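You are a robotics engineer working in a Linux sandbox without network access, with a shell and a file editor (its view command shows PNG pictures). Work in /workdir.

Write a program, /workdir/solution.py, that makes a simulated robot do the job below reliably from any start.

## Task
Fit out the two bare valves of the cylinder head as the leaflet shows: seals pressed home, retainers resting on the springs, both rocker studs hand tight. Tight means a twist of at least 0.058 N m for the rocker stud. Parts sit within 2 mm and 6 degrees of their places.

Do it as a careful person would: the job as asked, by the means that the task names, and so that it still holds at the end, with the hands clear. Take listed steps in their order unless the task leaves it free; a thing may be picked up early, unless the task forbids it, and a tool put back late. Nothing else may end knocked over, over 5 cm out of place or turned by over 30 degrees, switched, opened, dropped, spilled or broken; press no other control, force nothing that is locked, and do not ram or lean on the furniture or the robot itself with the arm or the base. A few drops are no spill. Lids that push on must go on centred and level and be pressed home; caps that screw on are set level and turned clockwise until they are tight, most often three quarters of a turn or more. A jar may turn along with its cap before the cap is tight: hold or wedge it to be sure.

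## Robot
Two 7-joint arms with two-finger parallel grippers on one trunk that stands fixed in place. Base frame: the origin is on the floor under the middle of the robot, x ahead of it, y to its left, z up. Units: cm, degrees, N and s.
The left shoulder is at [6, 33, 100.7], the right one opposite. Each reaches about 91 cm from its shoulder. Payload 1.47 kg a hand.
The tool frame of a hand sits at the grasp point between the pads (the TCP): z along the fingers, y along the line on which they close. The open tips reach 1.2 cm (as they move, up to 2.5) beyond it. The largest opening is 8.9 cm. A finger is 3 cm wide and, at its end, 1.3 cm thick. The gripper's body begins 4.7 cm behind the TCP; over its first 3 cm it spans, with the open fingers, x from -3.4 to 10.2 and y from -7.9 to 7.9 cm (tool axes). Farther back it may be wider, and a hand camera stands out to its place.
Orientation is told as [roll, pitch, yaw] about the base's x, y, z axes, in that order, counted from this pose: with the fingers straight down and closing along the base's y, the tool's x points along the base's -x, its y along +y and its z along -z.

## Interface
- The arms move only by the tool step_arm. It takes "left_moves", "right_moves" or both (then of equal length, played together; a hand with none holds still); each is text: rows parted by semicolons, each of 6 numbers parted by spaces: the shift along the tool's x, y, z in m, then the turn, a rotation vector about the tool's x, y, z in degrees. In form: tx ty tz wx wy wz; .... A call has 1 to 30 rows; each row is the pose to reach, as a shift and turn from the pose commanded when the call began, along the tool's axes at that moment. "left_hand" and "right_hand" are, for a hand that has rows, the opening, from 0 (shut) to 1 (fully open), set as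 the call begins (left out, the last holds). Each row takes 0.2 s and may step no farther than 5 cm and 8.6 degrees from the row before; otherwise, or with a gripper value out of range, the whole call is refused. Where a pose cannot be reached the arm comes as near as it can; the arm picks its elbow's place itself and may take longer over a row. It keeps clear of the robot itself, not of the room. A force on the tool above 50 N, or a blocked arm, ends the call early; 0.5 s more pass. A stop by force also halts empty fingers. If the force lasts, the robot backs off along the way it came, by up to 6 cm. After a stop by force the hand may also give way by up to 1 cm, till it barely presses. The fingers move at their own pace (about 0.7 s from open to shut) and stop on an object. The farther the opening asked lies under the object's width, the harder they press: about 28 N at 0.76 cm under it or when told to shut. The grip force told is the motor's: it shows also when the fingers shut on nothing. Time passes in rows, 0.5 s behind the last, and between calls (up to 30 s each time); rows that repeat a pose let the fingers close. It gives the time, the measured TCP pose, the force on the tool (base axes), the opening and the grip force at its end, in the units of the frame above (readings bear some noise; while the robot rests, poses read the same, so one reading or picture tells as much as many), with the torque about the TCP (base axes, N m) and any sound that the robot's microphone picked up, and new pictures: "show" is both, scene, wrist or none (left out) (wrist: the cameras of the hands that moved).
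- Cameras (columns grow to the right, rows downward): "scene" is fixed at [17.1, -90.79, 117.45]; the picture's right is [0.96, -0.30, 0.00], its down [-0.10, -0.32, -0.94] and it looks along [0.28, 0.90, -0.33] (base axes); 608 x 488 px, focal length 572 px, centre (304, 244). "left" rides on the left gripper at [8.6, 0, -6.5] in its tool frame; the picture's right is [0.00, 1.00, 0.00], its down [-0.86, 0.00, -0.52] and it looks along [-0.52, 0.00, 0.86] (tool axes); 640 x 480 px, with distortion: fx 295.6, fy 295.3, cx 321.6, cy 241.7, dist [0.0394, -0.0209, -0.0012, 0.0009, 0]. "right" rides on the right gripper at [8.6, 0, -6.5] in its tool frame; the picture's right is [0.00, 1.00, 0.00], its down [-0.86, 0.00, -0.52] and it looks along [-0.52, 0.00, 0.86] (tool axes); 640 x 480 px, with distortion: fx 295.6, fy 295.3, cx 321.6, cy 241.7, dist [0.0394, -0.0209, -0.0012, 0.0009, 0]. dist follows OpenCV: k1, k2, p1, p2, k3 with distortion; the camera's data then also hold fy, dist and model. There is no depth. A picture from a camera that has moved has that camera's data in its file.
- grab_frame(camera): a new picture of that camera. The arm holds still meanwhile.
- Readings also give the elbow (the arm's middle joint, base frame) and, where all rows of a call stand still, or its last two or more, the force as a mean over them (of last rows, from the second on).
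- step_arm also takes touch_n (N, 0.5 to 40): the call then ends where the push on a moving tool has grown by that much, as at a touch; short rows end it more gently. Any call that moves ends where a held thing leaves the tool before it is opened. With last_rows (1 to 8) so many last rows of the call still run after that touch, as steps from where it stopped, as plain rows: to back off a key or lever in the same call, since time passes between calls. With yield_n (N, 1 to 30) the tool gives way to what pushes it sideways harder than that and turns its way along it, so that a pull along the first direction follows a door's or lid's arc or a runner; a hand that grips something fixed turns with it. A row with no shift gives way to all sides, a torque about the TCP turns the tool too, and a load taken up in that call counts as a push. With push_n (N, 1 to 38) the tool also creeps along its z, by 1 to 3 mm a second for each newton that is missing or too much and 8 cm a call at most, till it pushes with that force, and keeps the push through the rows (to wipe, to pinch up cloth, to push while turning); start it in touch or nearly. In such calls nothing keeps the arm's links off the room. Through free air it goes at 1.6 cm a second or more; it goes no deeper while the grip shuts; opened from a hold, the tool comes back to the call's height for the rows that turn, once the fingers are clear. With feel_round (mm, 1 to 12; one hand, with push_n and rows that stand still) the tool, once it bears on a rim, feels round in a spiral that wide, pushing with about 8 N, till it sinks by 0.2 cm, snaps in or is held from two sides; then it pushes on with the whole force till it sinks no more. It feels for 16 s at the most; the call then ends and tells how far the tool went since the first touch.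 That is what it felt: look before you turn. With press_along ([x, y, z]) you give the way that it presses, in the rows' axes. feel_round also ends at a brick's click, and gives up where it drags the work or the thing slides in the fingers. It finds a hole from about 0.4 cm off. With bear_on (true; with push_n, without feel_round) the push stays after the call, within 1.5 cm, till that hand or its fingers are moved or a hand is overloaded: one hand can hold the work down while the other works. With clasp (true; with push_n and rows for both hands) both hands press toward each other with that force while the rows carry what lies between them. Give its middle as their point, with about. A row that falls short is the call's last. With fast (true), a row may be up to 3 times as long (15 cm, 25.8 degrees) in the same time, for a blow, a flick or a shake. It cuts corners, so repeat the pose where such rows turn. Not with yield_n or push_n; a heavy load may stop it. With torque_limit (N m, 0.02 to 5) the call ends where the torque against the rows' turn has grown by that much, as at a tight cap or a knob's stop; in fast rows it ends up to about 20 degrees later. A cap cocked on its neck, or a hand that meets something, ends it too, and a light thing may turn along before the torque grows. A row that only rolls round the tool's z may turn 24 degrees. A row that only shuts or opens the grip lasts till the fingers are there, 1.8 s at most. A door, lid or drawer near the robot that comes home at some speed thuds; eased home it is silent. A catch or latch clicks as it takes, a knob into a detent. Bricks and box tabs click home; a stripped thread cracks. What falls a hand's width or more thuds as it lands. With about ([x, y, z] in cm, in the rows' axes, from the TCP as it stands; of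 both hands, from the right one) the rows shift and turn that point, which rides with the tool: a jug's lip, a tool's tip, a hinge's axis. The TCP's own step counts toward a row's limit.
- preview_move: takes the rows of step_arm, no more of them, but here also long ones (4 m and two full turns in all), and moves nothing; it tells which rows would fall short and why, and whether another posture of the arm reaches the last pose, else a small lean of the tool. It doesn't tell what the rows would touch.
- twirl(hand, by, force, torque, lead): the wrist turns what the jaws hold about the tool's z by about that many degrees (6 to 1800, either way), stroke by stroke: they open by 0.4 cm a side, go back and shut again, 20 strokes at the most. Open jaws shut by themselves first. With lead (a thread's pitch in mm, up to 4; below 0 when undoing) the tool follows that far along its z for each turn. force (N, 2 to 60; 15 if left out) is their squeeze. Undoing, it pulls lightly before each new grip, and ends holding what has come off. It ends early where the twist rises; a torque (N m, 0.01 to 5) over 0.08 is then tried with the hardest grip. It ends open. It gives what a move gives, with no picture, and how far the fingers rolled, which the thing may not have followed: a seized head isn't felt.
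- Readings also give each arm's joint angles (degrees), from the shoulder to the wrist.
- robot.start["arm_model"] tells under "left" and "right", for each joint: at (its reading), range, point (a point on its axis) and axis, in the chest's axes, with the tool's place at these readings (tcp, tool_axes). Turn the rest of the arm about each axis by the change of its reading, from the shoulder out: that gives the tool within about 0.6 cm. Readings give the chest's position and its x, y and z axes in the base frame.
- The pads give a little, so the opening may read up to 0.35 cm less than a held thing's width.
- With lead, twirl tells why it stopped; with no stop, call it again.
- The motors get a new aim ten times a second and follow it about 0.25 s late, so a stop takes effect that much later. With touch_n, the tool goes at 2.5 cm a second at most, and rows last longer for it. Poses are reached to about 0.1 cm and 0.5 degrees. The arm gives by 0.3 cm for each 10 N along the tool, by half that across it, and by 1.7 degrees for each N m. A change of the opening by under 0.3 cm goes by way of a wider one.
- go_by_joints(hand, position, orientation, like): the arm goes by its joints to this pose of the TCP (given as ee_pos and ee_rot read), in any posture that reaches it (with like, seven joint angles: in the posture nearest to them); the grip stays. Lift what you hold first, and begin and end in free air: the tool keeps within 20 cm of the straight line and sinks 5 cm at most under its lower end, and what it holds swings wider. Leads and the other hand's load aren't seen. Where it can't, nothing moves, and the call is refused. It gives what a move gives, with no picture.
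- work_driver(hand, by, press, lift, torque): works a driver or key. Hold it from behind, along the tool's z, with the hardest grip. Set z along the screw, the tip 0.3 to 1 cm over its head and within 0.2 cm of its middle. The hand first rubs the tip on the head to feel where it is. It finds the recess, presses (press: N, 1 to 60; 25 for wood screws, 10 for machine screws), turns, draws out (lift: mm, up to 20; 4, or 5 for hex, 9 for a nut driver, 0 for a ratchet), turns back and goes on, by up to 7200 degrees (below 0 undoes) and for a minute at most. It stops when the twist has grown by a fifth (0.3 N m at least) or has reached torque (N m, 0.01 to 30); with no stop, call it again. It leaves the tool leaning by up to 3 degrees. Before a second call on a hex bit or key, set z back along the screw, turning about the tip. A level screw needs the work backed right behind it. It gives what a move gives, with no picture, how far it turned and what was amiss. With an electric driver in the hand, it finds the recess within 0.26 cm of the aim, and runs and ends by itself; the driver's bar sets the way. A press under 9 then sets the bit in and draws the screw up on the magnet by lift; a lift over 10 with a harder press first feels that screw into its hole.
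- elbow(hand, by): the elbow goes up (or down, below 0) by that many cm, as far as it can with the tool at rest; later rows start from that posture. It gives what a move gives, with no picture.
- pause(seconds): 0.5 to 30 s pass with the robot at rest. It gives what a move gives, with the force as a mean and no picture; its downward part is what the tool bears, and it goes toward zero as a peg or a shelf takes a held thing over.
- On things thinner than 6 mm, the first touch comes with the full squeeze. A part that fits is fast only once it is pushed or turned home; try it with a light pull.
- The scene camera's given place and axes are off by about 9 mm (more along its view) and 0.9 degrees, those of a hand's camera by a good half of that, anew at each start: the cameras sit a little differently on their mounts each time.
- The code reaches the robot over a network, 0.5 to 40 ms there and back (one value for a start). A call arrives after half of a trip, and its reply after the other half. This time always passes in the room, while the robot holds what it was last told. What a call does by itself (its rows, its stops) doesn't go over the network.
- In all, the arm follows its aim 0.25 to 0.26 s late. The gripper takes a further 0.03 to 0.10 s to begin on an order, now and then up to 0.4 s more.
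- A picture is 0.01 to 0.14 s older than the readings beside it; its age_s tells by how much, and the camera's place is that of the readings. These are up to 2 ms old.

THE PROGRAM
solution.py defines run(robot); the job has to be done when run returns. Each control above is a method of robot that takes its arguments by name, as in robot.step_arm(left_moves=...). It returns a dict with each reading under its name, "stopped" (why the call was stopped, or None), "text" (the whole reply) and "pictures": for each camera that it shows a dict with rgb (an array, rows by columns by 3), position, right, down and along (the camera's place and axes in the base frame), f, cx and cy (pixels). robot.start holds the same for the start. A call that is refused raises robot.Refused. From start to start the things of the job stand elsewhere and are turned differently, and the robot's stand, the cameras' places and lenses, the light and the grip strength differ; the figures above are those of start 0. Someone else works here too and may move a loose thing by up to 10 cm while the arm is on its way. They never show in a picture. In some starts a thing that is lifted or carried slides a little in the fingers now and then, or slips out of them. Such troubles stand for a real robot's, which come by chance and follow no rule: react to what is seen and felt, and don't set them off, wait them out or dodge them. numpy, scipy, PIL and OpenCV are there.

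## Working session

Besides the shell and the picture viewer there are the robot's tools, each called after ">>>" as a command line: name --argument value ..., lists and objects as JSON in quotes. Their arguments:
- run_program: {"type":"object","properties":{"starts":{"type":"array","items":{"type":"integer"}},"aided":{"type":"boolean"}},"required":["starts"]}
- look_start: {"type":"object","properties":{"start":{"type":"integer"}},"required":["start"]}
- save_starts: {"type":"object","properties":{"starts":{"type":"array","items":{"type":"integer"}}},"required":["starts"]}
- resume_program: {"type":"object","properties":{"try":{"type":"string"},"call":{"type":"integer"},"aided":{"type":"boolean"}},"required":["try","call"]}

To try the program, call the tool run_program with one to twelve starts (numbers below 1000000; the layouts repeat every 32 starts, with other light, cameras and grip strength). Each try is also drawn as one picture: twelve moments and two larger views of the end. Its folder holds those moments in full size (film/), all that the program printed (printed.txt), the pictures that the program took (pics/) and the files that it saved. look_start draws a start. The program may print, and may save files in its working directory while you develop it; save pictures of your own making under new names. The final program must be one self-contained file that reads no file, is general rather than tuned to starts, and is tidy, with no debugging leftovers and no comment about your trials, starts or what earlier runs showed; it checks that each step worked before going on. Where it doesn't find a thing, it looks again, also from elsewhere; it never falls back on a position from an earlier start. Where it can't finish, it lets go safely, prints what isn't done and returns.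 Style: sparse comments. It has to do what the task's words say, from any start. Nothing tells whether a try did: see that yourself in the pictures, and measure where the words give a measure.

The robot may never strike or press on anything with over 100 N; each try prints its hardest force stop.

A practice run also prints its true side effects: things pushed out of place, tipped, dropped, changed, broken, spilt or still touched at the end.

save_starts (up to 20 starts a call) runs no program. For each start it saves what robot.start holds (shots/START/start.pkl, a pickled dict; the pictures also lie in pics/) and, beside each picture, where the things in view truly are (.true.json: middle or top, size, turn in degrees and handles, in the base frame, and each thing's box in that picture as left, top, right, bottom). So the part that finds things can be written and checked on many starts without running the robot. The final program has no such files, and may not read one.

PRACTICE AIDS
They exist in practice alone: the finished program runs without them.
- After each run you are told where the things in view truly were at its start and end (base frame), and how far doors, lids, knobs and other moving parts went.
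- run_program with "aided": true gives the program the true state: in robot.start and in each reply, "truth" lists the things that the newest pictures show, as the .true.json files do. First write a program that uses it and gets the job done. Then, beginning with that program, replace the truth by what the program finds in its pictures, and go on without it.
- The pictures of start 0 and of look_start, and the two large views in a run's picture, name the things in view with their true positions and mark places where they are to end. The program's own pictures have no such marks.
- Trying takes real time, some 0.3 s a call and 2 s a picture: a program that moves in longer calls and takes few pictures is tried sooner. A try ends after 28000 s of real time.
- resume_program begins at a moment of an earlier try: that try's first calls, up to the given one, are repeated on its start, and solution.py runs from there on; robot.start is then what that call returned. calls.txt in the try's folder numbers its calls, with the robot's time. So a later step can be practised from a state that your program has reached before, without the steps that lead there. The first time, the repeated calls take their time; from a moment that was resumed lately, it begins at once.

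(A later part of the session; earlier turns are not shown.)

```bash
cd /workdir && ls && wc -l src/*.py && cat src/a_base.py src/b_view.py src/c_shape.py
```

```text
__pycache__
an1.py
build.py
cache.py
cams3.pkl
data.py
dev.py
devtail.py
dim.py
dv.sh
e1.py
ed.py
fa.py
fk.py
g2.py
geo.py
hx.py
hx2.py
j7.py
j8.py
lay.py
lg.py
main.py
mont.py
o1.txt
o2.txt
ov.py
p1.py
p2.py
pdim.py
pics
rect.py
runs
sfm.py
shots
show.py
showv.py
sm.sh
solution.py
src
start0
sub.py
surveys.pkl
t1.py
t10.py
t11.py
t12.py
t13.py
t14.py
t15.py
t16.py
t2.py
t20.py
t3.py
t4.py
t5.py
t6.py
t7.py
t8.py
t9.py
v
wrap.py
x1.py
x2.py
x3.py
x4.py
x5.py
   81 src/a_base.py
  176 src/b_view.py
  215 src/c_shape.py
  258 src/d_see.py
  206 src/e_arm.py
  220 src/f_plan.py
  555 src/g_job.py
 1711 total
"""Fits the valve gear to the two bare valves of the cylinder head, as the leaflet shows.

All places are in the head's frame, in cm: the origin lies on the deck, on the line of the
valves and at mid length; x points away from the robot, y to its left, z up.
"""
import re
from collections import namedtuple
from functools import cache, reduce
from itertools import product

import cv2
import numpy as np
from scipy.ndimage import map_coordinates
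from scipy.spatial.transform import Rotation

X, Y, Z = np.eye(3)
DOWN = np.diag([-1.0, 1.0, -1.0])
SIDES = ("left", "right")

TABLE, RACK_TOP, RACK_X = -11.2, -9.6, -17.0
VALVES = {"left": 7.955, "right": 3.215}
FITTED = np.array([-19.12, -14.38, -7.955, -3.215, 14.38, 19.12])
STEM_TOP, GUIDE_TOP, STUD_X, BOSS_TOP = 5.2, 1.8, 4.6, 2.2
# Drilled holes that serve as landmarks: x, y, z, radius.
HOLES = np.array(
    [(-8.165, s * y, -3.5, 0.63) for y in (5.795, 16.49, 23.48) for s in (-1, 1)]
    + [(x, s * 10.985, 1.06, 0.29) for x in (-5.075, 8.92) for s in (-1, 1)]
    + [(-2.59, k * 11.165, 0, 0.63) for k in range(-2, 3)]
    + [(6.595, k * 11.17, 0, 0.62) for k in range(-1, 2)]
    + [(STUD_X, y, BOSS_TOP, 0.53) for y in VALVES.values()]
    + [(RACK_X, y, RACK_TOP, 0.53) for y in (-13.6, -17.2)])


class Trouble(Exception):
    """A step did not work out."""


class Lost(Trouble):
    """A part is not where it was thought to be."""


def norm(v):
    return np.linalg.norm(v, axis=-1)


def unit(v):
    return v / (norm(v)[..., None] + 1e-12)


def turn(vector):
    return cv2.Rodrigues(np.asarray(vector, float))[0]


def about(axis, degrees):
    return turn(axis * np.radians(degrees))


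def angle(a, b):
    return np.degrees(np.arccos(np.clip(np.sum(a * b, -1), -1, 1)))


def wrap(degrees):
    return (degrees + 180) % 360 - 180


def frame_of(axis):
    """The least turn that takes the z axis to this one."""
    side = np.cross(Z, axis)
    return about(unit(side) if norm(side) > 1e-6 else X, angle(Z, axis))


def hand_axes(yaw, tilt):
    """Fingers down, camera toward the robot at yaw 0; a positive tilt raises the camera."""
    return about(Z, yaw) @ about(Y, tilt) @ DOWN


def tip_reach(gap):
    """How far the fingertips lie beyond the TCP at this opening."""
    return np.sqrt(5.5 ** 2 - (gap / 2 - 0.9) ** 2) - 3.0


# ---------------------------------------------------------------- cameras

def dark_spots(rgb):
    """Centres and radii, in pixels, of the dark ellipses on an even ground."""
    grey = cv2.cvtColor(rgb, cv2.COLOR_RGB2GRAY).astype(np.float32)
    ground = cv2.morphologyEx(cv2.GaussianBlur(grey, (0, 0), 1), cv2.MORPH_CLOSE, np.ones((41, 41)))
    dark = (grey + 3 < 0.5 * (ground + 3)).astype(np.uint8)
    spots = []
    for outline in cv2.findContours(dark, cv2.RETR_LIST, cv2.CHAIN_APPROX_NONE)[0]:
        area = cv2.contourArea(outline)
        if not 8 <= len(outline) <= 160 or area < 6:
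            continue
        (x, y), (w, h), slant = cv2.fitEllipse(outline)
        if not 0.88 < area / (np.pi * w * h / 4 + 1e-9) < 1.1 or min(w, h) < 0.3 * max(w, h):
            continue
        r, x0, y0 = int(max(w, h) / 2 + 5), round(x), round(y)
        if not (r <= x0 < grey.shape[1] - r and r <= y0 < grey.shape[0] - r):
            continue
        rows, cols = np.mgrid[y0 - r:y0 + r + 1, x0 - r:x0 + r + 1]
        patch = grey[rows, cols]
        q = (cols - x + 1j * (rows - y)) * np.exp(-1j * np.radians(slant))
        core, edge, rim = ((q.real / (w / 2 + k)) ** 2 + (q.imag / (h / 2 + k)) ** 2 < 1
                           for k in (-0.2 * min(w, h), 2.2, 4))
        if not core.any():
            continue
        ring = patch[rim & ~edge]
        low, high = np.median(patch[core]), np.median(ring)
        if low >= 0.55 * high or np.percentile(ring, 5) < 0.6 * high:
            continue
        weight = np.clip((0.8 * high + 0.2 * low - patch) / (0.6 * (high - low)), 0, 1) * edge
        spots.append((np.average(cols, weights=weight), np.average(rows, weights=weight), max(w, h) / 2 + 0.5))
    return np.array(spots).reshape(-1, 3)


class View:
    """A hand camera's picture, with the places of the camera and of the tool."""

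    def __init__(self, reply, side, reading):
        picture = reply["pictures"][side]
        self.side, self.rgb, self.gap = side, np.asarray(picture["rgb"]), reply[side + "_finger_gap"]
        self.focal = np.array([picture["f"], picture.get("fy", picture["f"])])
        self.centre = np.array([picture["cx"], picture["cy"]])
        self.dist = np.array(picture.get("dist", np.zeros(5)), float)
        self.eye = np.array(picture["position"], float)
        self.axes = np.array([picture["right"], picture["down"], picture["along"]], float).T
        self.reading = self.tool = reading
        self.spots = dark_spots(self.rgb)

    def project(self, points):
        q = (points - self.eye) @ self.axes
        depth = np.maximum(q[..., 2], 0.1)
        x, y = q[..., 0] / depth, q[..., 1] / depth
        r = np.minimum(x * x + y * y, 2.2)
        k1, k2, p1, p2, _ = self.dist
        k = 1 + k1 * r + k2 * r * r
        return np.stack([x * k + 2 * p1 * x * y + p2 * (r + 2 * x * x),
                         y * k + p1 * (r + 2 * y * y) + 2 * p2 * x * y], -1) * self.focal + self.centre

    def rays(self, pixels):
        flat = ((np.reshape(pixels, (-1, 1, 2)) - self.centre) / self.focal).astype(float)
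        flat = cv2.undistortPoints(flat, np.eye(3), self.dist)[:, 0]
        return unit(np.c_[flat, np.ones(len(flat))] @ self.axes.T)

    def on_level(self, pixels, height):
        rays = self.rays(pixels)
        return self.eye + rays * ((height - self.eye[2]) / np.minimum(rays[:, 2], -1e-3))[:, None]

    def spot_size(self, points, radius):
        return radius * self.focal[0] / np.maximum((points - self.eye) @ self.axes[:, 2], 0.1)


def find_head(view):
    """Lets the dark spots vote for the head's place: (votes, x, y, z, yaw) in the base frame."""
    best = (0,)
    if len(view.spots) < 6:
        return best
    for height in np.arange(78.0, 91.0, 2.0):
        seen, holes = [], []
        for hole in HOLES:
            points = view.on_level(view.spots[:, :2], height + hole[2])
            fits = np.abs(np.log(view.spots[:, 2] / view.spot_size(points, hole[3]))) < 0.5
            seen += list(points[fits, :2])
            holes += [hole[:2]] * fits.sum()
        for yaw in np.radians(np.arange(-21, 22, 1.5)) if seen else ():
            origins = np.array(seen) - np.array(holes) @ turn(Z * yaw)[:2, :2].T
            weights = np.exp(-norm(origins[:, None] - origins) ** 2 / 0.9)
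            votes = weights.sum(1)
            k = votes.argmax()
            if votes[k] > best[0]:
                best = (votes[k], *(weights[k] @ origins / votes[k]), height, yaw)
    return best


class Calibration:
    """Kalman filter for the head's place and for how each camera sits on its hand."""

    JITTER = np.array([0.045] * 3 + [0.001] * 3)

    def __init__(self, head, views):
        self.state = np.r_[head, np.zeros(12)]
        self.spread = np.diag(np.square([1.5, 1.5, 2.5, 0.04] + ([0.5] * 3 + [0.01] * 3) * 2))
        self.mounts = {v.side: ((v.eye - v.reading[0]) @ v.reading[1], v.reading[1].T @ v.axes) for v in views}

    def to_head(self, position, axes=np.eye(3), state=None):
        state = self.state if state is None else state
        back = turn(-Z * state[3])
        return back @ (position - state[:3]), back @ axes

    def mount(self, side, state=None):
        error = (self.state if state is None else state)[4 + 6 * SIDES.index(side):][:6]
        position, axes = self.mounts[side]
        return position + error[:3], axes @ turn(error[3:])

    def felt_height(self, height):
        gain = self.spread[2] / (self.spread[2, 2] + 0.04 ** 2)
        self.state, self.spread = self.state + gain * (height - self.state[2]), self.spread - np.outer(gain, self.spread[2])

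    def pose(self, view, state):
        position, axes = self.to_head(*view.reading, state)
        position, axes = position + state[16:19], turn(state[19:]) @ axes
        offset, lens = self.mount(view.side, state)
        view.tool, view.eye, view.axes = (position, axes), position + axes @ offset, axes @ lens

    def place(self, view, learn=True):
        """Sets the view's pose by the holes that it shows, and tells how many they are."""
        def predict(state):
            self.pose(view, state)
            return view.project(HOLES[:, :3])

        prior = np.r_[self.state, np.zeros(6)]
        spread = np.diag(np.r_[np.zeros(16), self.JITTER ** 2])
        spread[:16, :16] = self.spread
        state, pairs = prior, []
        for _ in range(4 if len(view.spots) else 0):
            slopes = np.stack([predict(state + d) - predict(state - d) for d in np.eye(22) * 1e-4], -1) / 2e-4
            misses = view.spots[:, :2] - predict(state)[:, None] - (slopes @ (prior - state))[:, None]
            sizes = view.spots[:, 2] / view.spot_size(HOLES[:, :3], HOLES[:, 3])[:, None]
            pairs, change, after = self.associate(misses, np.abs(np.log(sizes)) < 0.4, slopes, spread)
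            state = prior + change
        if len(pairs) < (3 if np.trace(self.spread) > 0.5 else 2):
            state = prior
        elif learn and len(pairs) > 3:
            self.state, self.spread = state[:16], after[:16, :16]
        self.pose(view, state)
        return len(pairs)

    @staticmethod
    def associate(misses, allowed, slopes, spread):
        """The largest set of hole and spot pairs that agree, grown from each likely first pair."""
        def distances(change, spread):
            inverse = np.linalg.inv(slopes @ spread @ slopes.transpose(0, 2, 1) + 0.06 * np.eye(2))
            rest = misses - (slopes @ change)[:, None]
            return np.where(allowed, np.einsum("hsi,hij,hsj->hs", rest, inverse, rest), np.inf), rest, inverse

        best = ([], np.zeros(22), spread)
        first = distances(best[1], spread)[0]
        for seed in np.argsort(first, axis=None)[:12]:
            pairs, change, now = [], np.zeros(22), spread
            hole, spot = np.unravel_index(seed, first.shape)
            if (hole, spot) in best[0]:
                continue
            while True:
                far, rest, inverse = distances(change, now)
                if pairs:
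                    far[[h for h, _ in pairs]] = np.inf
                    hole, spot = np.unravel_index(far.argmin(), far.shape)
                if far[hole, spot] > 14:
                    break
                gain = now @ slopes[hole].T @ inverse[hole]
                change, now = change + gain @ rest[hole, spot], now - gain @ slopes[hole] @ now
                pairs.append((hole, spot))
            if len(pairs) > len(best[0]):
                best = (pairs, change, (now + now.T) / 2)
        return best


# ---------------------------------------------------------------- shapes

def outside(*excess):
    """Signed distance to a solid, from how far a point exceeds it along each of its axes."""
    return np.sqrt(sum(np.maximum(e, 0) ** 2 for e in excess)) + np.minimum(reduce(np.maximum, excess), 0)


def beyond(value, low, high):
    return np.maximum(low - value, value - high)


def nearest(values, choices):
    """For each value, the index of the nearest of the rising choices."""
    choices = np.asarray(choices)
    return np.searchsorted((choices[1:] + choices[:-1]) / 2, values)


PEGS = [-9.5, -4.9, -0.15, 4.7, 9.2, 12.6, 16.6, 21.2, 26.0]
# Rows of upright cylinders: x, their y, radius, top.
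POSTS = [(RACK_X, PEGS, [0.85, 0.85, 1, 1, 0.6, 0.6, 1.05, 1.05, 1.05], [-8.9] * 4 + [-9.2] * 2 + [-8.6] * 3),
         (RACK_X, PEGS[:2] + PEGS[6:], [0.45] * 2 + [0.6] * 3, [-8.4] * 2 + [-8.15] * 3),
         (0, FITTED, 1.6, 4.85), (STUD_X, FITTED, 0.5, 6.9),
         (0, sorted([*FITTED, *VALVES.values()]), 0.435, STEM_TOP), (0, sorted(VALVES.values()), 0.675, GUIDE_TOP)]
CORNER, CELL = np.array([-30, -47, -12.2]), 0.25


def room_model(x, y, z):
    """Distance to the table, the rack, the head and what stands round them."""
    ends = np.abs(y) - 25
    down, out = 0.4 * (x + 9.4) - 0.916 * (z + 4.2), -0.916 * (x + 9.4) - 0.4 * (z + 4.2)
    basin = outside(beyond(x, -4.6, 8.4), ends + 1, -z)
    solids = [
        z - TABLE, 0.9 * (19.5 + 0.4 * np.maximum(z, 0) - x), outside(y + 44, z - 6), outside(47 - y, z + 8),
        outside(np.abs(x - RACK_X) - 2.8, beyond(y, -27.6, 29), z - RACK_TOP),
        outside(np.abs(x - RACK_X) - 1.3, np.abs(y + 23.2) - 2, z + 8.4),
        np.maximum(outside(beyond(x, -5.7, 9.4), ends, z - 1.06), -basin),
        outside(np.maximum(out, 0.868 * (z + 4.2) - 0.496 * (x + 9.4)), x + 5, ends),
        outside(np.hypot(down - 2.5, np.abs(np.abs(y) - 11.2) - 9) - 2.2, beyond(out, -1, 0.7)),
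        outside(beyond(x, -8.8, 0), np.abs(np.abs(y) - 18) - 2, z + 10.2),
        outside(beyond(x, 3.4, 5.8), np.abs(y - 5.585) - 3.7, z - BOSS_TOP),
        outside(beyond(x, 3.4, 7.9), np.abs(y - FITTED[nearest(y, FITTED)]) - 1.35, z - 3.45)]
    for row_x, row_y, radius, top in POSTS:
        k = nearest(y, row_y)
        row_y, radius, top = (np.broadcast_to(v, len(row_y))[k] for v in (row_y, radius, top))
        solids.append(outside(np.hypot(x - row_x, y - row_y) - radius, z - top))
    return reduce(np.minimum, solids)


@cache
def room_grid():
    xs, ys, zs = [low + CELL * np.arange(count) for low, count in zip(CORNER, (208, 390, 96))]
    return np.array([room_model(x, ys[:, None], zs) for x in xs], np.float32)


def room_distance(points):
    return map_coordinates(room_grid(), np.moveaxis((points - CORNER) / CELL, -1, 0), order=1, mode="nearest")


def ring(radius, height, count):
    """Points round the z axis, and the steps between them."""
    a = (np.arange(count) + 0.5) * 2 * np.pi / count
    return (np.c_[radius * np.cos(a), radius * np.sin(a), np.full(count, height)],
            np.c_[-np.sin(a), np.cos(a), np.zeros(count)] * 2 * np.pi * radius / count)


def line(start, end, spacing=0.3):
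    start, end = np.array(start, float), np.array(end, float)
    count = int(np.ceil(norm(end - start) / spacing))
    step = (end - start) / count
    return start + (np.arange(count) + 0.5)[:, None] * step, np.tile(step, (count, 1))


def joined(pieces):
    return [np.concatenate(column) for column in zip(*pieces)]


class Round:
    """A part made of tubes (bore radius, outer radius, bottom, top) that stand on its origin."""

    round, anchor = True, 0 * Z

    def __init__(self, name, colour, sure, tubes, holds, drop=0.0, plain=0.0):
        self.name, self.colour, self.sure, self.tubes, self.drop = name, colour, sure, tubes, drop
        self.holds = [(height, 2 * outer, low, high) for height in holds for _, outer, low, high in tubes if low < height < high]
        self.radius, self.height = max(tube[1] for tube in tubes), tubes[-1][3]
        self.middle = Z * self.height / 2
        rims = [(tubes[0][0], 0), (tubes[-1][0], self.height)] + [(tube[1], z) for tube in tubes for z in tube[2:]]
        self.rims = joined(ring(r, z, int(12 + 16 * r)) for r, z in rims if r)
        faces, around = [], []
        for inner, outer, low, high in tubes:
            for z in line([low], [high], 0.5)[0][:, 0]:
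                faces += [ring(outer, z, 14)[0]] * (high - low > 0.3)
                around.append(ring(outer + 0.3, z, 28)[0])
            faces += [ring((inner + outer) / 2, z, 14)[0] for z in (low, high)]
            around += [ring(outer - 0.2, z, 10)[0] for z in (low - 0.35, high + 0.35)]
        self.faces, self.around = np.concatenate(faces), np.concatenate(around)
        self.plain = self.faces[:, 2] < plain

    def distance(self, points, solid=False):
        r, z = np.hypot(points[..., 0], points[..., 1]), points[..., 2]
        return np.min([outside(beyond(r, -9 if solid or not inner else inner, outer), beyond(z, low, high))
                       for inner, outer, low, high in self.tubes], 0)

    def edges(self, eye):
        pieces = [self.rims]
        for _, outer, low, high in self.tubes:
            if high - low > 0.3 and norm(eye[:2]) > 1.2 * outer:
                for side in (-1, 1):
                    a = np.arctan2(eye[1], eye[0]) + side * np.arccos(outer / norm(eye[:2]))
                    pieces.append(line(*[(outer * np.cos(a), outer * np.sin(a), z) for z in (low, high)], 0.2))
        return joined(pieces)


class Plate:
    """The guide plate; its origin lies under the middle of its two holes, its prongs point along x.

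    It is held by the ends of its riser, so that the fingertips stay off what it is set on.
    """

    name, colour, round, sure = "guide plate", "black", False, 0.6
    height, radius, holds, drop = 1.2, 3.7, [(1.05, 6.52, 0.6, 1.2)], 0.0
    middle, anchor = np.array([0.4, 0, 0.3]), np.array([1.5, 0, 0])
    PRONGS = (-3.04, -1.7, 1.7, 3.04)

    def __init__(self):
        pieces = [line((-1.1, -2.9, 0.3), (-1.1, 2.9, 0.3)), line((1.1, -3.26, 1.19), (1.1, 3.26, 1.19))]
        hole, corners = ring(0.61, 0.3, 20), ring(0.57, 0.3, 12)
        for side in (-1, 1):
            corner = (corners[0][:, 0] < 0) & (corners[0][:, 1] * side > 0)
            pieces += [(hole[0] + Y * 2.37 * side, hole[1]), line((-0.5, 3.46 * side, 0.3), (0.5, 3.46 * side, 0.3), 0.15),
                       (corners[0][corner] + [-0.53, 2.89 * side, 0], corners[1][corner])]
        for y, z in product(self.PRONGS, (0.96, 1.19)):
            pieces += [line((1.45, y + side, z), (3.28, y + side, z)) for side in (-0.22, 0.22)]
            pieces.append(line((3.28, y - 0.22, z), (3.28, y + 0.22, z), 0.15))
        pieces += [line((1.33, a + 0.22, 1.19), (1.33, b - 0.22, 1.19)) for a, b in zip(self.PRONGS, self.PRONGS[1:])]
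        self.rims = joined(pieces)
        self.faces = np.concatenate([line((x, -1.5, 0.3), (x, 1.5, 0.3), 0.5)[0] for x in (-0.8, 0, 0.8)]
                                    + [line((-0.85, y, 0.3), (1, y, 0.3), 0.5)[0] for y in (-3.2, 3.2)]
                                    + [line((1.5, y, 1.19), (3.2, y, 1.19), 0.4)[0] for y in self.PRONGS])
        self.around = np.concatenate([line((-1.5, -3, 0.3), (-1.5, 3, 0.3), 0.5)[0]]
                                     + [line((-1, y, 0.3), (1, y, 0.3), 0.5)[0] for y in (-3.9, 3.9)]
                                     + [line((2, y, 1.2), (3, y, 1.2), 0.5)[0] for y in (-2.37, -0.8, 0, 0.8, 2.37)])
        self.plain = np.zeros(len(self.faces), bool)

    def distance(self, points, solid=False):
        x, y, z = np.moveaxis(points, -1, 0)
        base = outside(outside(np.abs(x) - 0.53, np.abs(y) - 2.89) - 0.57, beyond(z, 0, 0.3))
        prongs = outside(beyond(x, 1.33, 3.28), np.abs(np.abs(np.abs(y) - 2.37) - 0.67) - 0.22, beyond(z, 0.96, 1.19))
        riser = outside(beyond(x, 1.1, 1.33), np.abs(y) - 3.26, beyond(z, 0, 1.19))
        return np.min([base if solid else np.maximum(base, 0.61 - np.hypot(x, np.abs(y) - 2.37)), prongs, riser], 0)

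    def edges(self, eye):
        return self.rims


# sure: the score at which a part counts as seen; holds: the heights at which it may be gripped, the best
# first; drop: how far above its place it may be let go; plain: the height below which it lacks its colour.
SHIM = Round("shim", "red", 0.95, [(0.72, 1.63, 0, 0.13)], [0.07], drop=0.8)
SEAT = Round("seat", "brass", 0.75, [(0.71, 1.64, 0, 0.14), (0.71, 1.01, 0.14, 0.78)], [0.6, 0.07], drop=0.2)
SEAL = Round("seal", "blue", 0.45, [(0.68, 0.87, 0, 1.1), (0.43, 0.65, 1.1, 1.48)], [0.65], plain=0.3)
SPRING = Round("spring", "black", 0.5, [(1.13, 1.55, 0, 5.08)], [4.3, 3.2])
RETAINER = Round("retainer", "pale", 0.33, [(0.58, 0.92, 0, 0.47), (0.69, 1.51, 0.47, 0.95)], [0.7], drop=0.3)
STUD = Round("stud", "steel", 0.5, [(0, 0.43, 0, 1.5), (0, 0.92, 1.5, 2.28), (0, 0.43, 2.28, 5.85)], [5.0, 4.0, 2.0])
PLATE = Plate()


class Part:
    def __init__(self, shape, position, axes=np.eye(3)):
        self.shape, self.position, self.axes = shape, np.array(position, float), axes
        self.score = self.edge_score = 0.0

    @classmethod
    def around(cls, shape, middle, axes=np.eye(3)):
        return cls(shape, middle - axes @ shape.middle, axes)

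    @property
    def middle(self):
        return self.place(self.shape.middle)

    @property
    def lean(self):
        return angle(self.axes[:, 2], Z)

    def place(self, points):
        return points @ self.axes.T + self.position

    def local(self, points):
        return (points - self.position) @ self.axes

    def moved(self, position, axes):
        """Takes it from the frame of this pose into the head's."""
        return Part(self.shape, position + axes @ self.position, axes @ self.axes)

    def within(self, position, axes):
        """Takes it from the head's frame into that of this pose."""
        return Part(self.shape, (self.position - position) @ axes, axes.T @ self.axes)

    def distance(self, points):
        return self.shape.distance(self.local(points), solid=True)

    def sunk(self, others=()):
        """How deep it reaches into the room or the other parts."""
        return -clearance(self.place(self.shape.faces), others).min()


def clearance(points, parts=()):
    distance = room_distance(points)
    x, y, z = np.moveaxis(points, -1, 0).copy()
    for part in parts:
        middle, span = part.middle, max(part.shape.radius, part.shape.height / 2) + 2.5
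        if (near := (np.abs(y - middle[1]) < span) & (np.abs(x - middle[0]) < span) & (z < middle[2] + span)).any():
            distance[near] = np.minimum(distance[near], part.distance(points[near]))
    return distance
```

```bash
cd /workdir && cat src/d_see.py
```

```text
# ---------------------------------------------------------------- finding parts

EDGE, COLOURED, PLAIN = range(3)


def ramp(value, low, high):
    return np.clip((value - low) / (high - low), 0, 1)


def sample(image, pixels):
    flat = pixels.astype(np.float32).reshape(-1, pixels.shape[-2], 2)
    return cv2.remap(image, flat, None, cv2.INTER_LINEAR).reshape(pixels.shape[:-1] + image.shape[2:])


class Sight:
    """What a view shows of edges and of the parts' colours."""

    BLURS = (0, 1.2, 2.5)
    WOOD = np.array([(x, y, TABLE) for x in (-26, -24, -22, -11.5) for y in range(-36, 37, 3)], float)
    RACK = np.array([(x, y, RACK_TOP) for x in (-19.2, -14.8) for y in range(-19, 29, 2)], float)
    DECK = np.array([(x, y, 0) for x in (-3.6, 2.5, 7.8) for y in range(-21, 22, 3)], float)

    def __init__(self, view):
        self.view = view
        self.free = np.ones(view.rgb.shape[:2], np.float32)
        for side in (-1, 1):
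            corners = [(x, side * (view.gap / 2 + out), tip_reach(view.gap) - height)
                       for x in (-1.6, 1.6) for out, height in ((0, -0.1), (0.6, -0.1), (0, 8), (4, 8))]
            cv2.fillConvexPoly(self.free, cv2.convexHull(np.int32(view.project(view.tool[0] + corners @ view.tool[1].T))), 0)
        self.free[:2] = self.free[-55:] = self.free[:, [0, 1, -2, -1]] = 0
        red, green, blue = cv2.split(np.log(cv2.GaussianBlur(view.rgb.astype(np.float32), (0, 0), 0.7) + 12))
        light, warmth, redness = (red + green + blue) / 3, red - blue, red - green

        slopes = [cv2.Scharr(c, -1, 1, 0) / 32 + 1j * cv2.Scharr(c, -1, 0, 1) / 32
                  for c in (light, cv2.GaussianBlur(warmth, (0, 0), 0.5) * 1.3)]
        strength = np.sqrt(sum(np.abs(s) ** 2 for s in slopes)) + 1e-6
        field = sum(s * s for s in slopes) / strength / (cv2.dilate(strength, np.ones((5, 5))) + 0.025)
        self.edges = self.levels(np.dstack([field.real, field.imag]).astype(np.float32), 0.35)

        wood, rack, deck = (view.project(p[self.shows(p + 0.1 * Z)]) for p in (self.WOOD, self.RACK, self.DECK))
        casts = [sample(warmth, p) - own for p, own in ((wood, 0.24), (rack, 0), (deck, -0.05)) if len(p)]
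        warmth = cv2.GaussianBlur(warmth, (0, 0), 0.6) - (np.median(np.concatenate(casts)) if casts else 0)
        shade = (np.median(sample(light, rack)) if len(rack) > 7 else np.percentile(light, 90)) - light
        blue, red = ramp(-warmth, 0.25, 0.55), ramp(redness, 0.3, 0.5)
        pale = ramp(-warmth, -0.17, -0.07) * (1 - blue)
        steel = pale * ramp(shade, 0.05, 0.3)
        self.colours = {name: self.levels(np.uint8(255 * image)) for name, image in dict(
            blue=blue, red=red, brass=ramp(warmth, 0.33, 0.52) * (1 - red), pale=pale, steel=steel,
            black=(steel + ramp(shade, 0.8, 1.3) * (1 - blue)) / 2).items()}

    def levels(self, image, gain=0.0):
        return [cv2.addWeighted(cv2.GaussianBlur(image, (0, 0), blur), 1 + gain * blur, image, 0, 0) if blur else image
                for blur in self.BLURS]

    def shows(self, points, parts=()):
        """Which points lie in the picture, hidden neither by a finger nor by the room or the parts."""
        view = self.view
        pixels = view.project(points)
        shown = sample(self.free, pixels) > 0.5
        in_tool = (points - view.tool[0]) @ view.tool[1]
        shown |= (np.abs(in_tool[:, 1]) < view.gap / 2 + 0.1) & (np.abs(pixels - view.centre) < view.centre - [4, 58]).all(1)
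        shown &= (points - view.eye) @ view.axes[:, 2] > 3
        steps = np.array([0.4, 0.8, 1.2, 1.7, 2.3, 3, 3.7, 4.5, 5.5, 6.5, 7.5, 9, 11, 14])[:, None, None]
        way = view.eye - points[shown]
        shown[shown] = (clearance(points[shown] + np.minimum(steps, 0.7 * norm(way)[:, None]) * unit(way), parts) > 0).all(0)
        return shown

    def model(self, part, others):
        """The part's visible edges and colour probes, with their pixels and how these follow its pose."""
        view, shape = self.view, part.shape
        eye = part.local(view.eye)

        def clear(points, steps):
            return (shape.distance(points + steps[:, None, None] * unit(eye - points)) > -0.012).all(0)

        ahead = np.r_[np.arange(0.06, 1, 0.1), np.arange(1.1, 4.6, 0.22)]
        edges, steps = shape.edges(eye)
        points = np.concatenate([edges, shape.faces, shape.around])
        kinds = np.r_[np.full(len(edges), EDGE), np.where(shape.plain, PLAIN, COLOURED), np.full(len(shape.around), PLAIN)]
        keep = clear(points, ahead)
        keep[-len(shape.around):] &= clear(shape.around, -ahead)
        whole = np.bincount(kinds[keep], minlength=3) + 1e-6
        keep[keep] = self.shows(part.place(points[keep]), others)
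        share = keep[kinds == EDGE].sum() / whole[EDGE]
        if share < 0.25:
            return None
        world, kinds = part.place(points[keep]), kinds[keep]
        pixels = view.project(world)
        moves = [*np.eye(3), *[np.cross(axis, world - part.middle) for axis in np.eye(3)]]
        slopes = np.stack([view.project(world + 0.01 * move) - pixels for move in moves]) / 0.01
        along = (view.project(part.place((edges + 0.01 * steps)[keep[:len(edges)]])) - pixels[kinds == EDGE]) @ [100, 100j]
        normals = -along ** 2 / (np.abs(along) + 1e-9)
        tones = np.where(kinds == PLAIN, -1 / whole[PLAIN], 1 / whole[COLOURED])[kinds != EDGE]
        length = np.abs(along).sum()
        return pixels, slopes, np.c_[normals.real, normals.imag], tones * length / share, length

    def rate(self, shape, model, changes, level):
        """Sums of the edges' and of the colour's support for each change of the pose."""
        pixels, slopes, normals, tones, _ = model
        pixels = pixels + np.tensordot(changes, slopes, 1)
        edges = (sample(self.edges[level], pixels[:, :len(normals)]) * normals).sum((1, 2))
        colour = sample(self.colours[shape.colour][level], pixels[:, len(normals):]) @ tones / 255 if len(tones) else 0 * edges
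        return np.array([edges, colour])


def fit(part, sights, play, others=(), basis=np.eye(3), colour=0.6, stages=4):
    """The pose near the part's that the sights support best.

    The play is how far it may shift (cm) and turn (degrees) along and about the axes of the basis.
    """
    play = np.array(play) * ([1] * 3 + [np.pi / 180] * 3)
    scale = np.kron(np.eye(2), basis.T) * play[:, None]
    random = np.random.default_rng(0)
    gone, spread = np.zeros(6), np.eye(6)
    part = Part(part.shape, part.position, part.axes)
    for stage in range(stages + 1):
        models = [(sight, model) for sight in sights if (model := sight.model(part, others))]
        if not models:
            return part
        length = sum(model[4] for _, model in models)

        def rate(changes, level):
            return sum(sight.rate(part.shape, model, changes @ scale, level) for sight, model in models) / length

        if stage == stages:
            part.edge_score, tone = rate(np.zeros((1, 6)), 0)[:, 0]
            part.score = part.edge_score + colour * tone
            return part
        mean = np.zeros(6)
        for _ in range(3):
            tries = mean + random.standard_normal((160, 6)) @ np.linalg.cholesky(spread + 1e-5 * np.eye(6)).T
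            blur = np.mean([np.tensordot((tries[:20] - mean) @ scale, m[1][:, ::5], 1).std() for _, m in models])
            edges, colours = rate(tries, 0 if stage == stages - 1 else np.searchsorted([1.2, 3], blur))
            best = tries[np.argsort(0.008 * ((tries + gone) ** 2).sum(1) - edges - colour * colours)[:16]]
            spread = 0.25 * spread + 0.75 * (best - mean).T @ (best - mean) / 16
            mean = best.mean(0)
        gone, change = gone + mean, mean @ scale
        part = Part.around(part.shape, part.middle + change[:3], turn(change[3:]) @ part.axes)


def ground(x, y):
    """The height of the table, the rack or the deck."""
    return np.select([(np.abs(x - RACK_X) < 2.8) & (beyond(y, -27.6, 29) < 0), (x > -4.6) & (np.abs(y) < 24)],
                     [RACK_TOP, 0], TABLE)


def resting(shape, x, y, lean=0, heading=0):
    """A part on the ground there, leaning so much toward the heading."""
    lean += 6 * (shape is STUD and lean == 90)
    part = Part.around(shape, np.array([x, y, 0.0]), about(Z, heading) @ about(Y, lean))
    part.position[2] += ground(x, y) - part.place(shape.rims[0])[:, 2].min() + 0.3 * (shape is PLATE)
    return part


def settled(part):
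    """Sets a disc that seems to lie flat on the ground exactly so."""
    flat = resting(part.shape, *part.middle[:2], 180 * (part.lean > 90))
    if part.shape.height < 1 and not 7 < part.lean < 173 and abs(flat.middle[2] - part.middle[2]) < 0.25:
        part.position, part.axes = flat.position, flat.axes
    return part


def guesses(shape, x, y):
    """Ways in which a part may rest there, each with its play: the plain ones, and those that need a prop."""
    def ways(leans, step, play, lift=0):
        parts = [resting(shape, x, y, lean, heading) for lean in leans for heading in range(0, 360, step)]
        return [(Part(shape, part.position + lift * Z, part.axes), play) for part in parts]

    if shape is PLATE:
        return ways([0], 30, (0.8, 0.8, 0.2, 2, 2, 14), 1.2 * (ground(x, y) == RACK_TOP)), []
    if shape.height < 1:
        flat, propped = (0.35, 0.35, 0.07, 1, 1, 0), (0.35, 0.35, 0.25, 10, 10, 0)
        if np.hypot(x - RACK_X, y - PEGS[nearest(y, PEGS)]) < 2:
            return ways([0], 360, propped[:3] + flat[3:], 0.85) + ways([0], 360, flat), ways([20], 60, propped)
        sides = 1 if shape is SHIM else 2
        return ways([0, 180][:sides], 360, flat), ways([20, 160][:sides], 60, propped)
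    standing = ways([0, 180] if shape is SEAL else [0], 360, (0.4, 0.4, 0.05, 1, 1, 0))
    if shape is SEAL:
        return standing + ways([90], 45, (0.3, 0.3, 0.05, 1, 1, 22)), ways([60], 45, (0.3, 0.3, 0.15, 15, 15, 22))
    lying = ways([90], 30, (0.7, 0.7, 0.05, 1, 1, 14))
    return standing + lying[:6 if shape is SPRING else 12], []


def best_pose(shape, x, y, sights, others):
    """The part of this shape that the sights show best near the place."""
    spots = np.r_[ring(1, 0.8, 6)[0], ring(0.7, 1.7, 6)[0]] + [x, y, ground(x, y)]
    sights = [sight for sight in sights if sight.shows(spots).mean() > 0.3]
    sights = sorted(sights, key=lambda sight: norm(sight.view.eye - [x, y, TABLE]))[:5]
    fits = []
    for ways, doubt in zip(guesses(shape, x, y), (0, 0.03)):
        tries = [(fit(guess, sights[:3], play, others, stages=1), play) for guess, play in ways]
        for part, play in sorted(tries, key=lambda tried: -tried[0].score)[:3]:
            fits.append(fit(part, sights, np.multiply(play, 0.6), others))
            fits[-1].score -= doubt + 2 * max(0, fits[-1].sunk(others) - 0.2)
    return settled(max(fits, key=lambda part: part.score))


class Search:
    """Looks for parts in several sights at once, either on the table and the rack or on the head's deck."""

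    def __init__(self, sights, deck=False):
        self.sights = sights
        self.x, self.y = np.meshgrid(np.arange(*(-5, 9) if deck else (-28, 3), 0.25), np.arange(-44, 47, 0.25), indexing="ij")
        floor = ground(self.x, self.y)
        roomy = (floor == RACK_TOP) | (room_distance(np.dstack([self.x, self.y, floor + 0.6])) > 0.3)
        self.zone = roomy & ((floor == 0) == deck)
        self.layers = [self.layer(height) for height in (0.9, 1.6)]

    def layer(self, height):
        """Maps of the colours and of the edges at a height over the ground, as a mean of the sights."""
        points = np.dstack([self.x, self.y, ground(self.x, self.y) + height])
        coarse = points[::4, ::4] + [0.4, 0.4, 0]
        maps, total = {}, 0.1
        for sight in self.sights:
            shown = sight.shows(coarse.reshape(-1, 3)).reshape(coarse.shape[:2]).repeat(4, 0).repeat(4, 1)
            share, pixels = shown * self.zone * (20 / norm(points - sight.view.eye)) ** 2, sight.view.project(points)
            heading = unit(sight.view.project(points + 0.1 * X) - pixels) @ [1, 1j]
            seen = {name: sample(levels[0], pixels) / 255 for name, levels in sight.colours.items()}
            seen["edges"] = sample(sight.edges[1], pixels) @ [1, -1j] * heading ** 2
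            maps = {name: maps.get(name, 0) + share * values for name, values in seen.items()}
            total = total + share
        return {name: values / total * (total > 0.15) for name, values in maps.items()}

    def peaks(self, shape, taken, count):
        """Likely places: more of the part's colour lies there than round them, or a disc's rim."""
        votes, size = 0, 4 * min(shape.radius, 3)
        offsets = np.arange(-9, 10)[:, None] + 1j * np.arange(-9, 10) + 1e-6
        rim = np.exp(-(np.abs(offsets) - size) ** 2) * (np.abs(offsets) / offsets) ** 2
        for maps in self.layers:
            colour = maps[shape.colour]
            level = cv2.GaussianBlur(colour, (0, 0), 0.55 * size) - 0.9 * cv2.GaussianBlur(colour, (0, 0), 1.5 * size)
            if shape.height < 1:
                level += 2 * (cv2.filter2D(maps["edges"].real, -1, rim.real)
                              - cv2.filter2D(maps["edges"].imag, -1, rim.imag)) / np.abs(rim).sum()
            votes = np.maximum(votes, level * self.zone)
        for part in taken:
            points = np.dstack([self.x, self.y, np.full_like(self.x, part.middle[2])])
            votes[(part.distance(points) < 0.5 * shape.radius) | (norm(points - part.middle) < 1.2)] = 0
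        for _ in range(count):
            k = np.unravel_index(votes.argmax(), votes.shape)
            if votes[k] < 0.05:
                return
            yield self.x[k], self.y[k]
            votes[np.hypot(self.x - self.x[k], self.y - self.y[k]) < 1 + shape.radius] = 0

    def find(self, shape, count, taken):
        """Up to so many parts of the shape, apart from those already taken."""
        found = []
        for x, y in self.peaks(shape, taken, count + 5):
            if sum(part.score > 1.3 * shape.sure for part in found) >= count:
                break
            if all(norm(part.middle[:2] - [x, y]) > shape.radius + 1 for part in found if part.score > shape.sure):
                found.append(best_pose(shape, x, y, self.sights, taken))
        found = sorted((part for part in found if part.score > shape.sure), key=lambda part: -part.score)
        return [part for k, part in enumerate(found)
                if all(norm(part.middle - other.middle) > 1.5 * shape.radius for other in found[:k])][:count]
```

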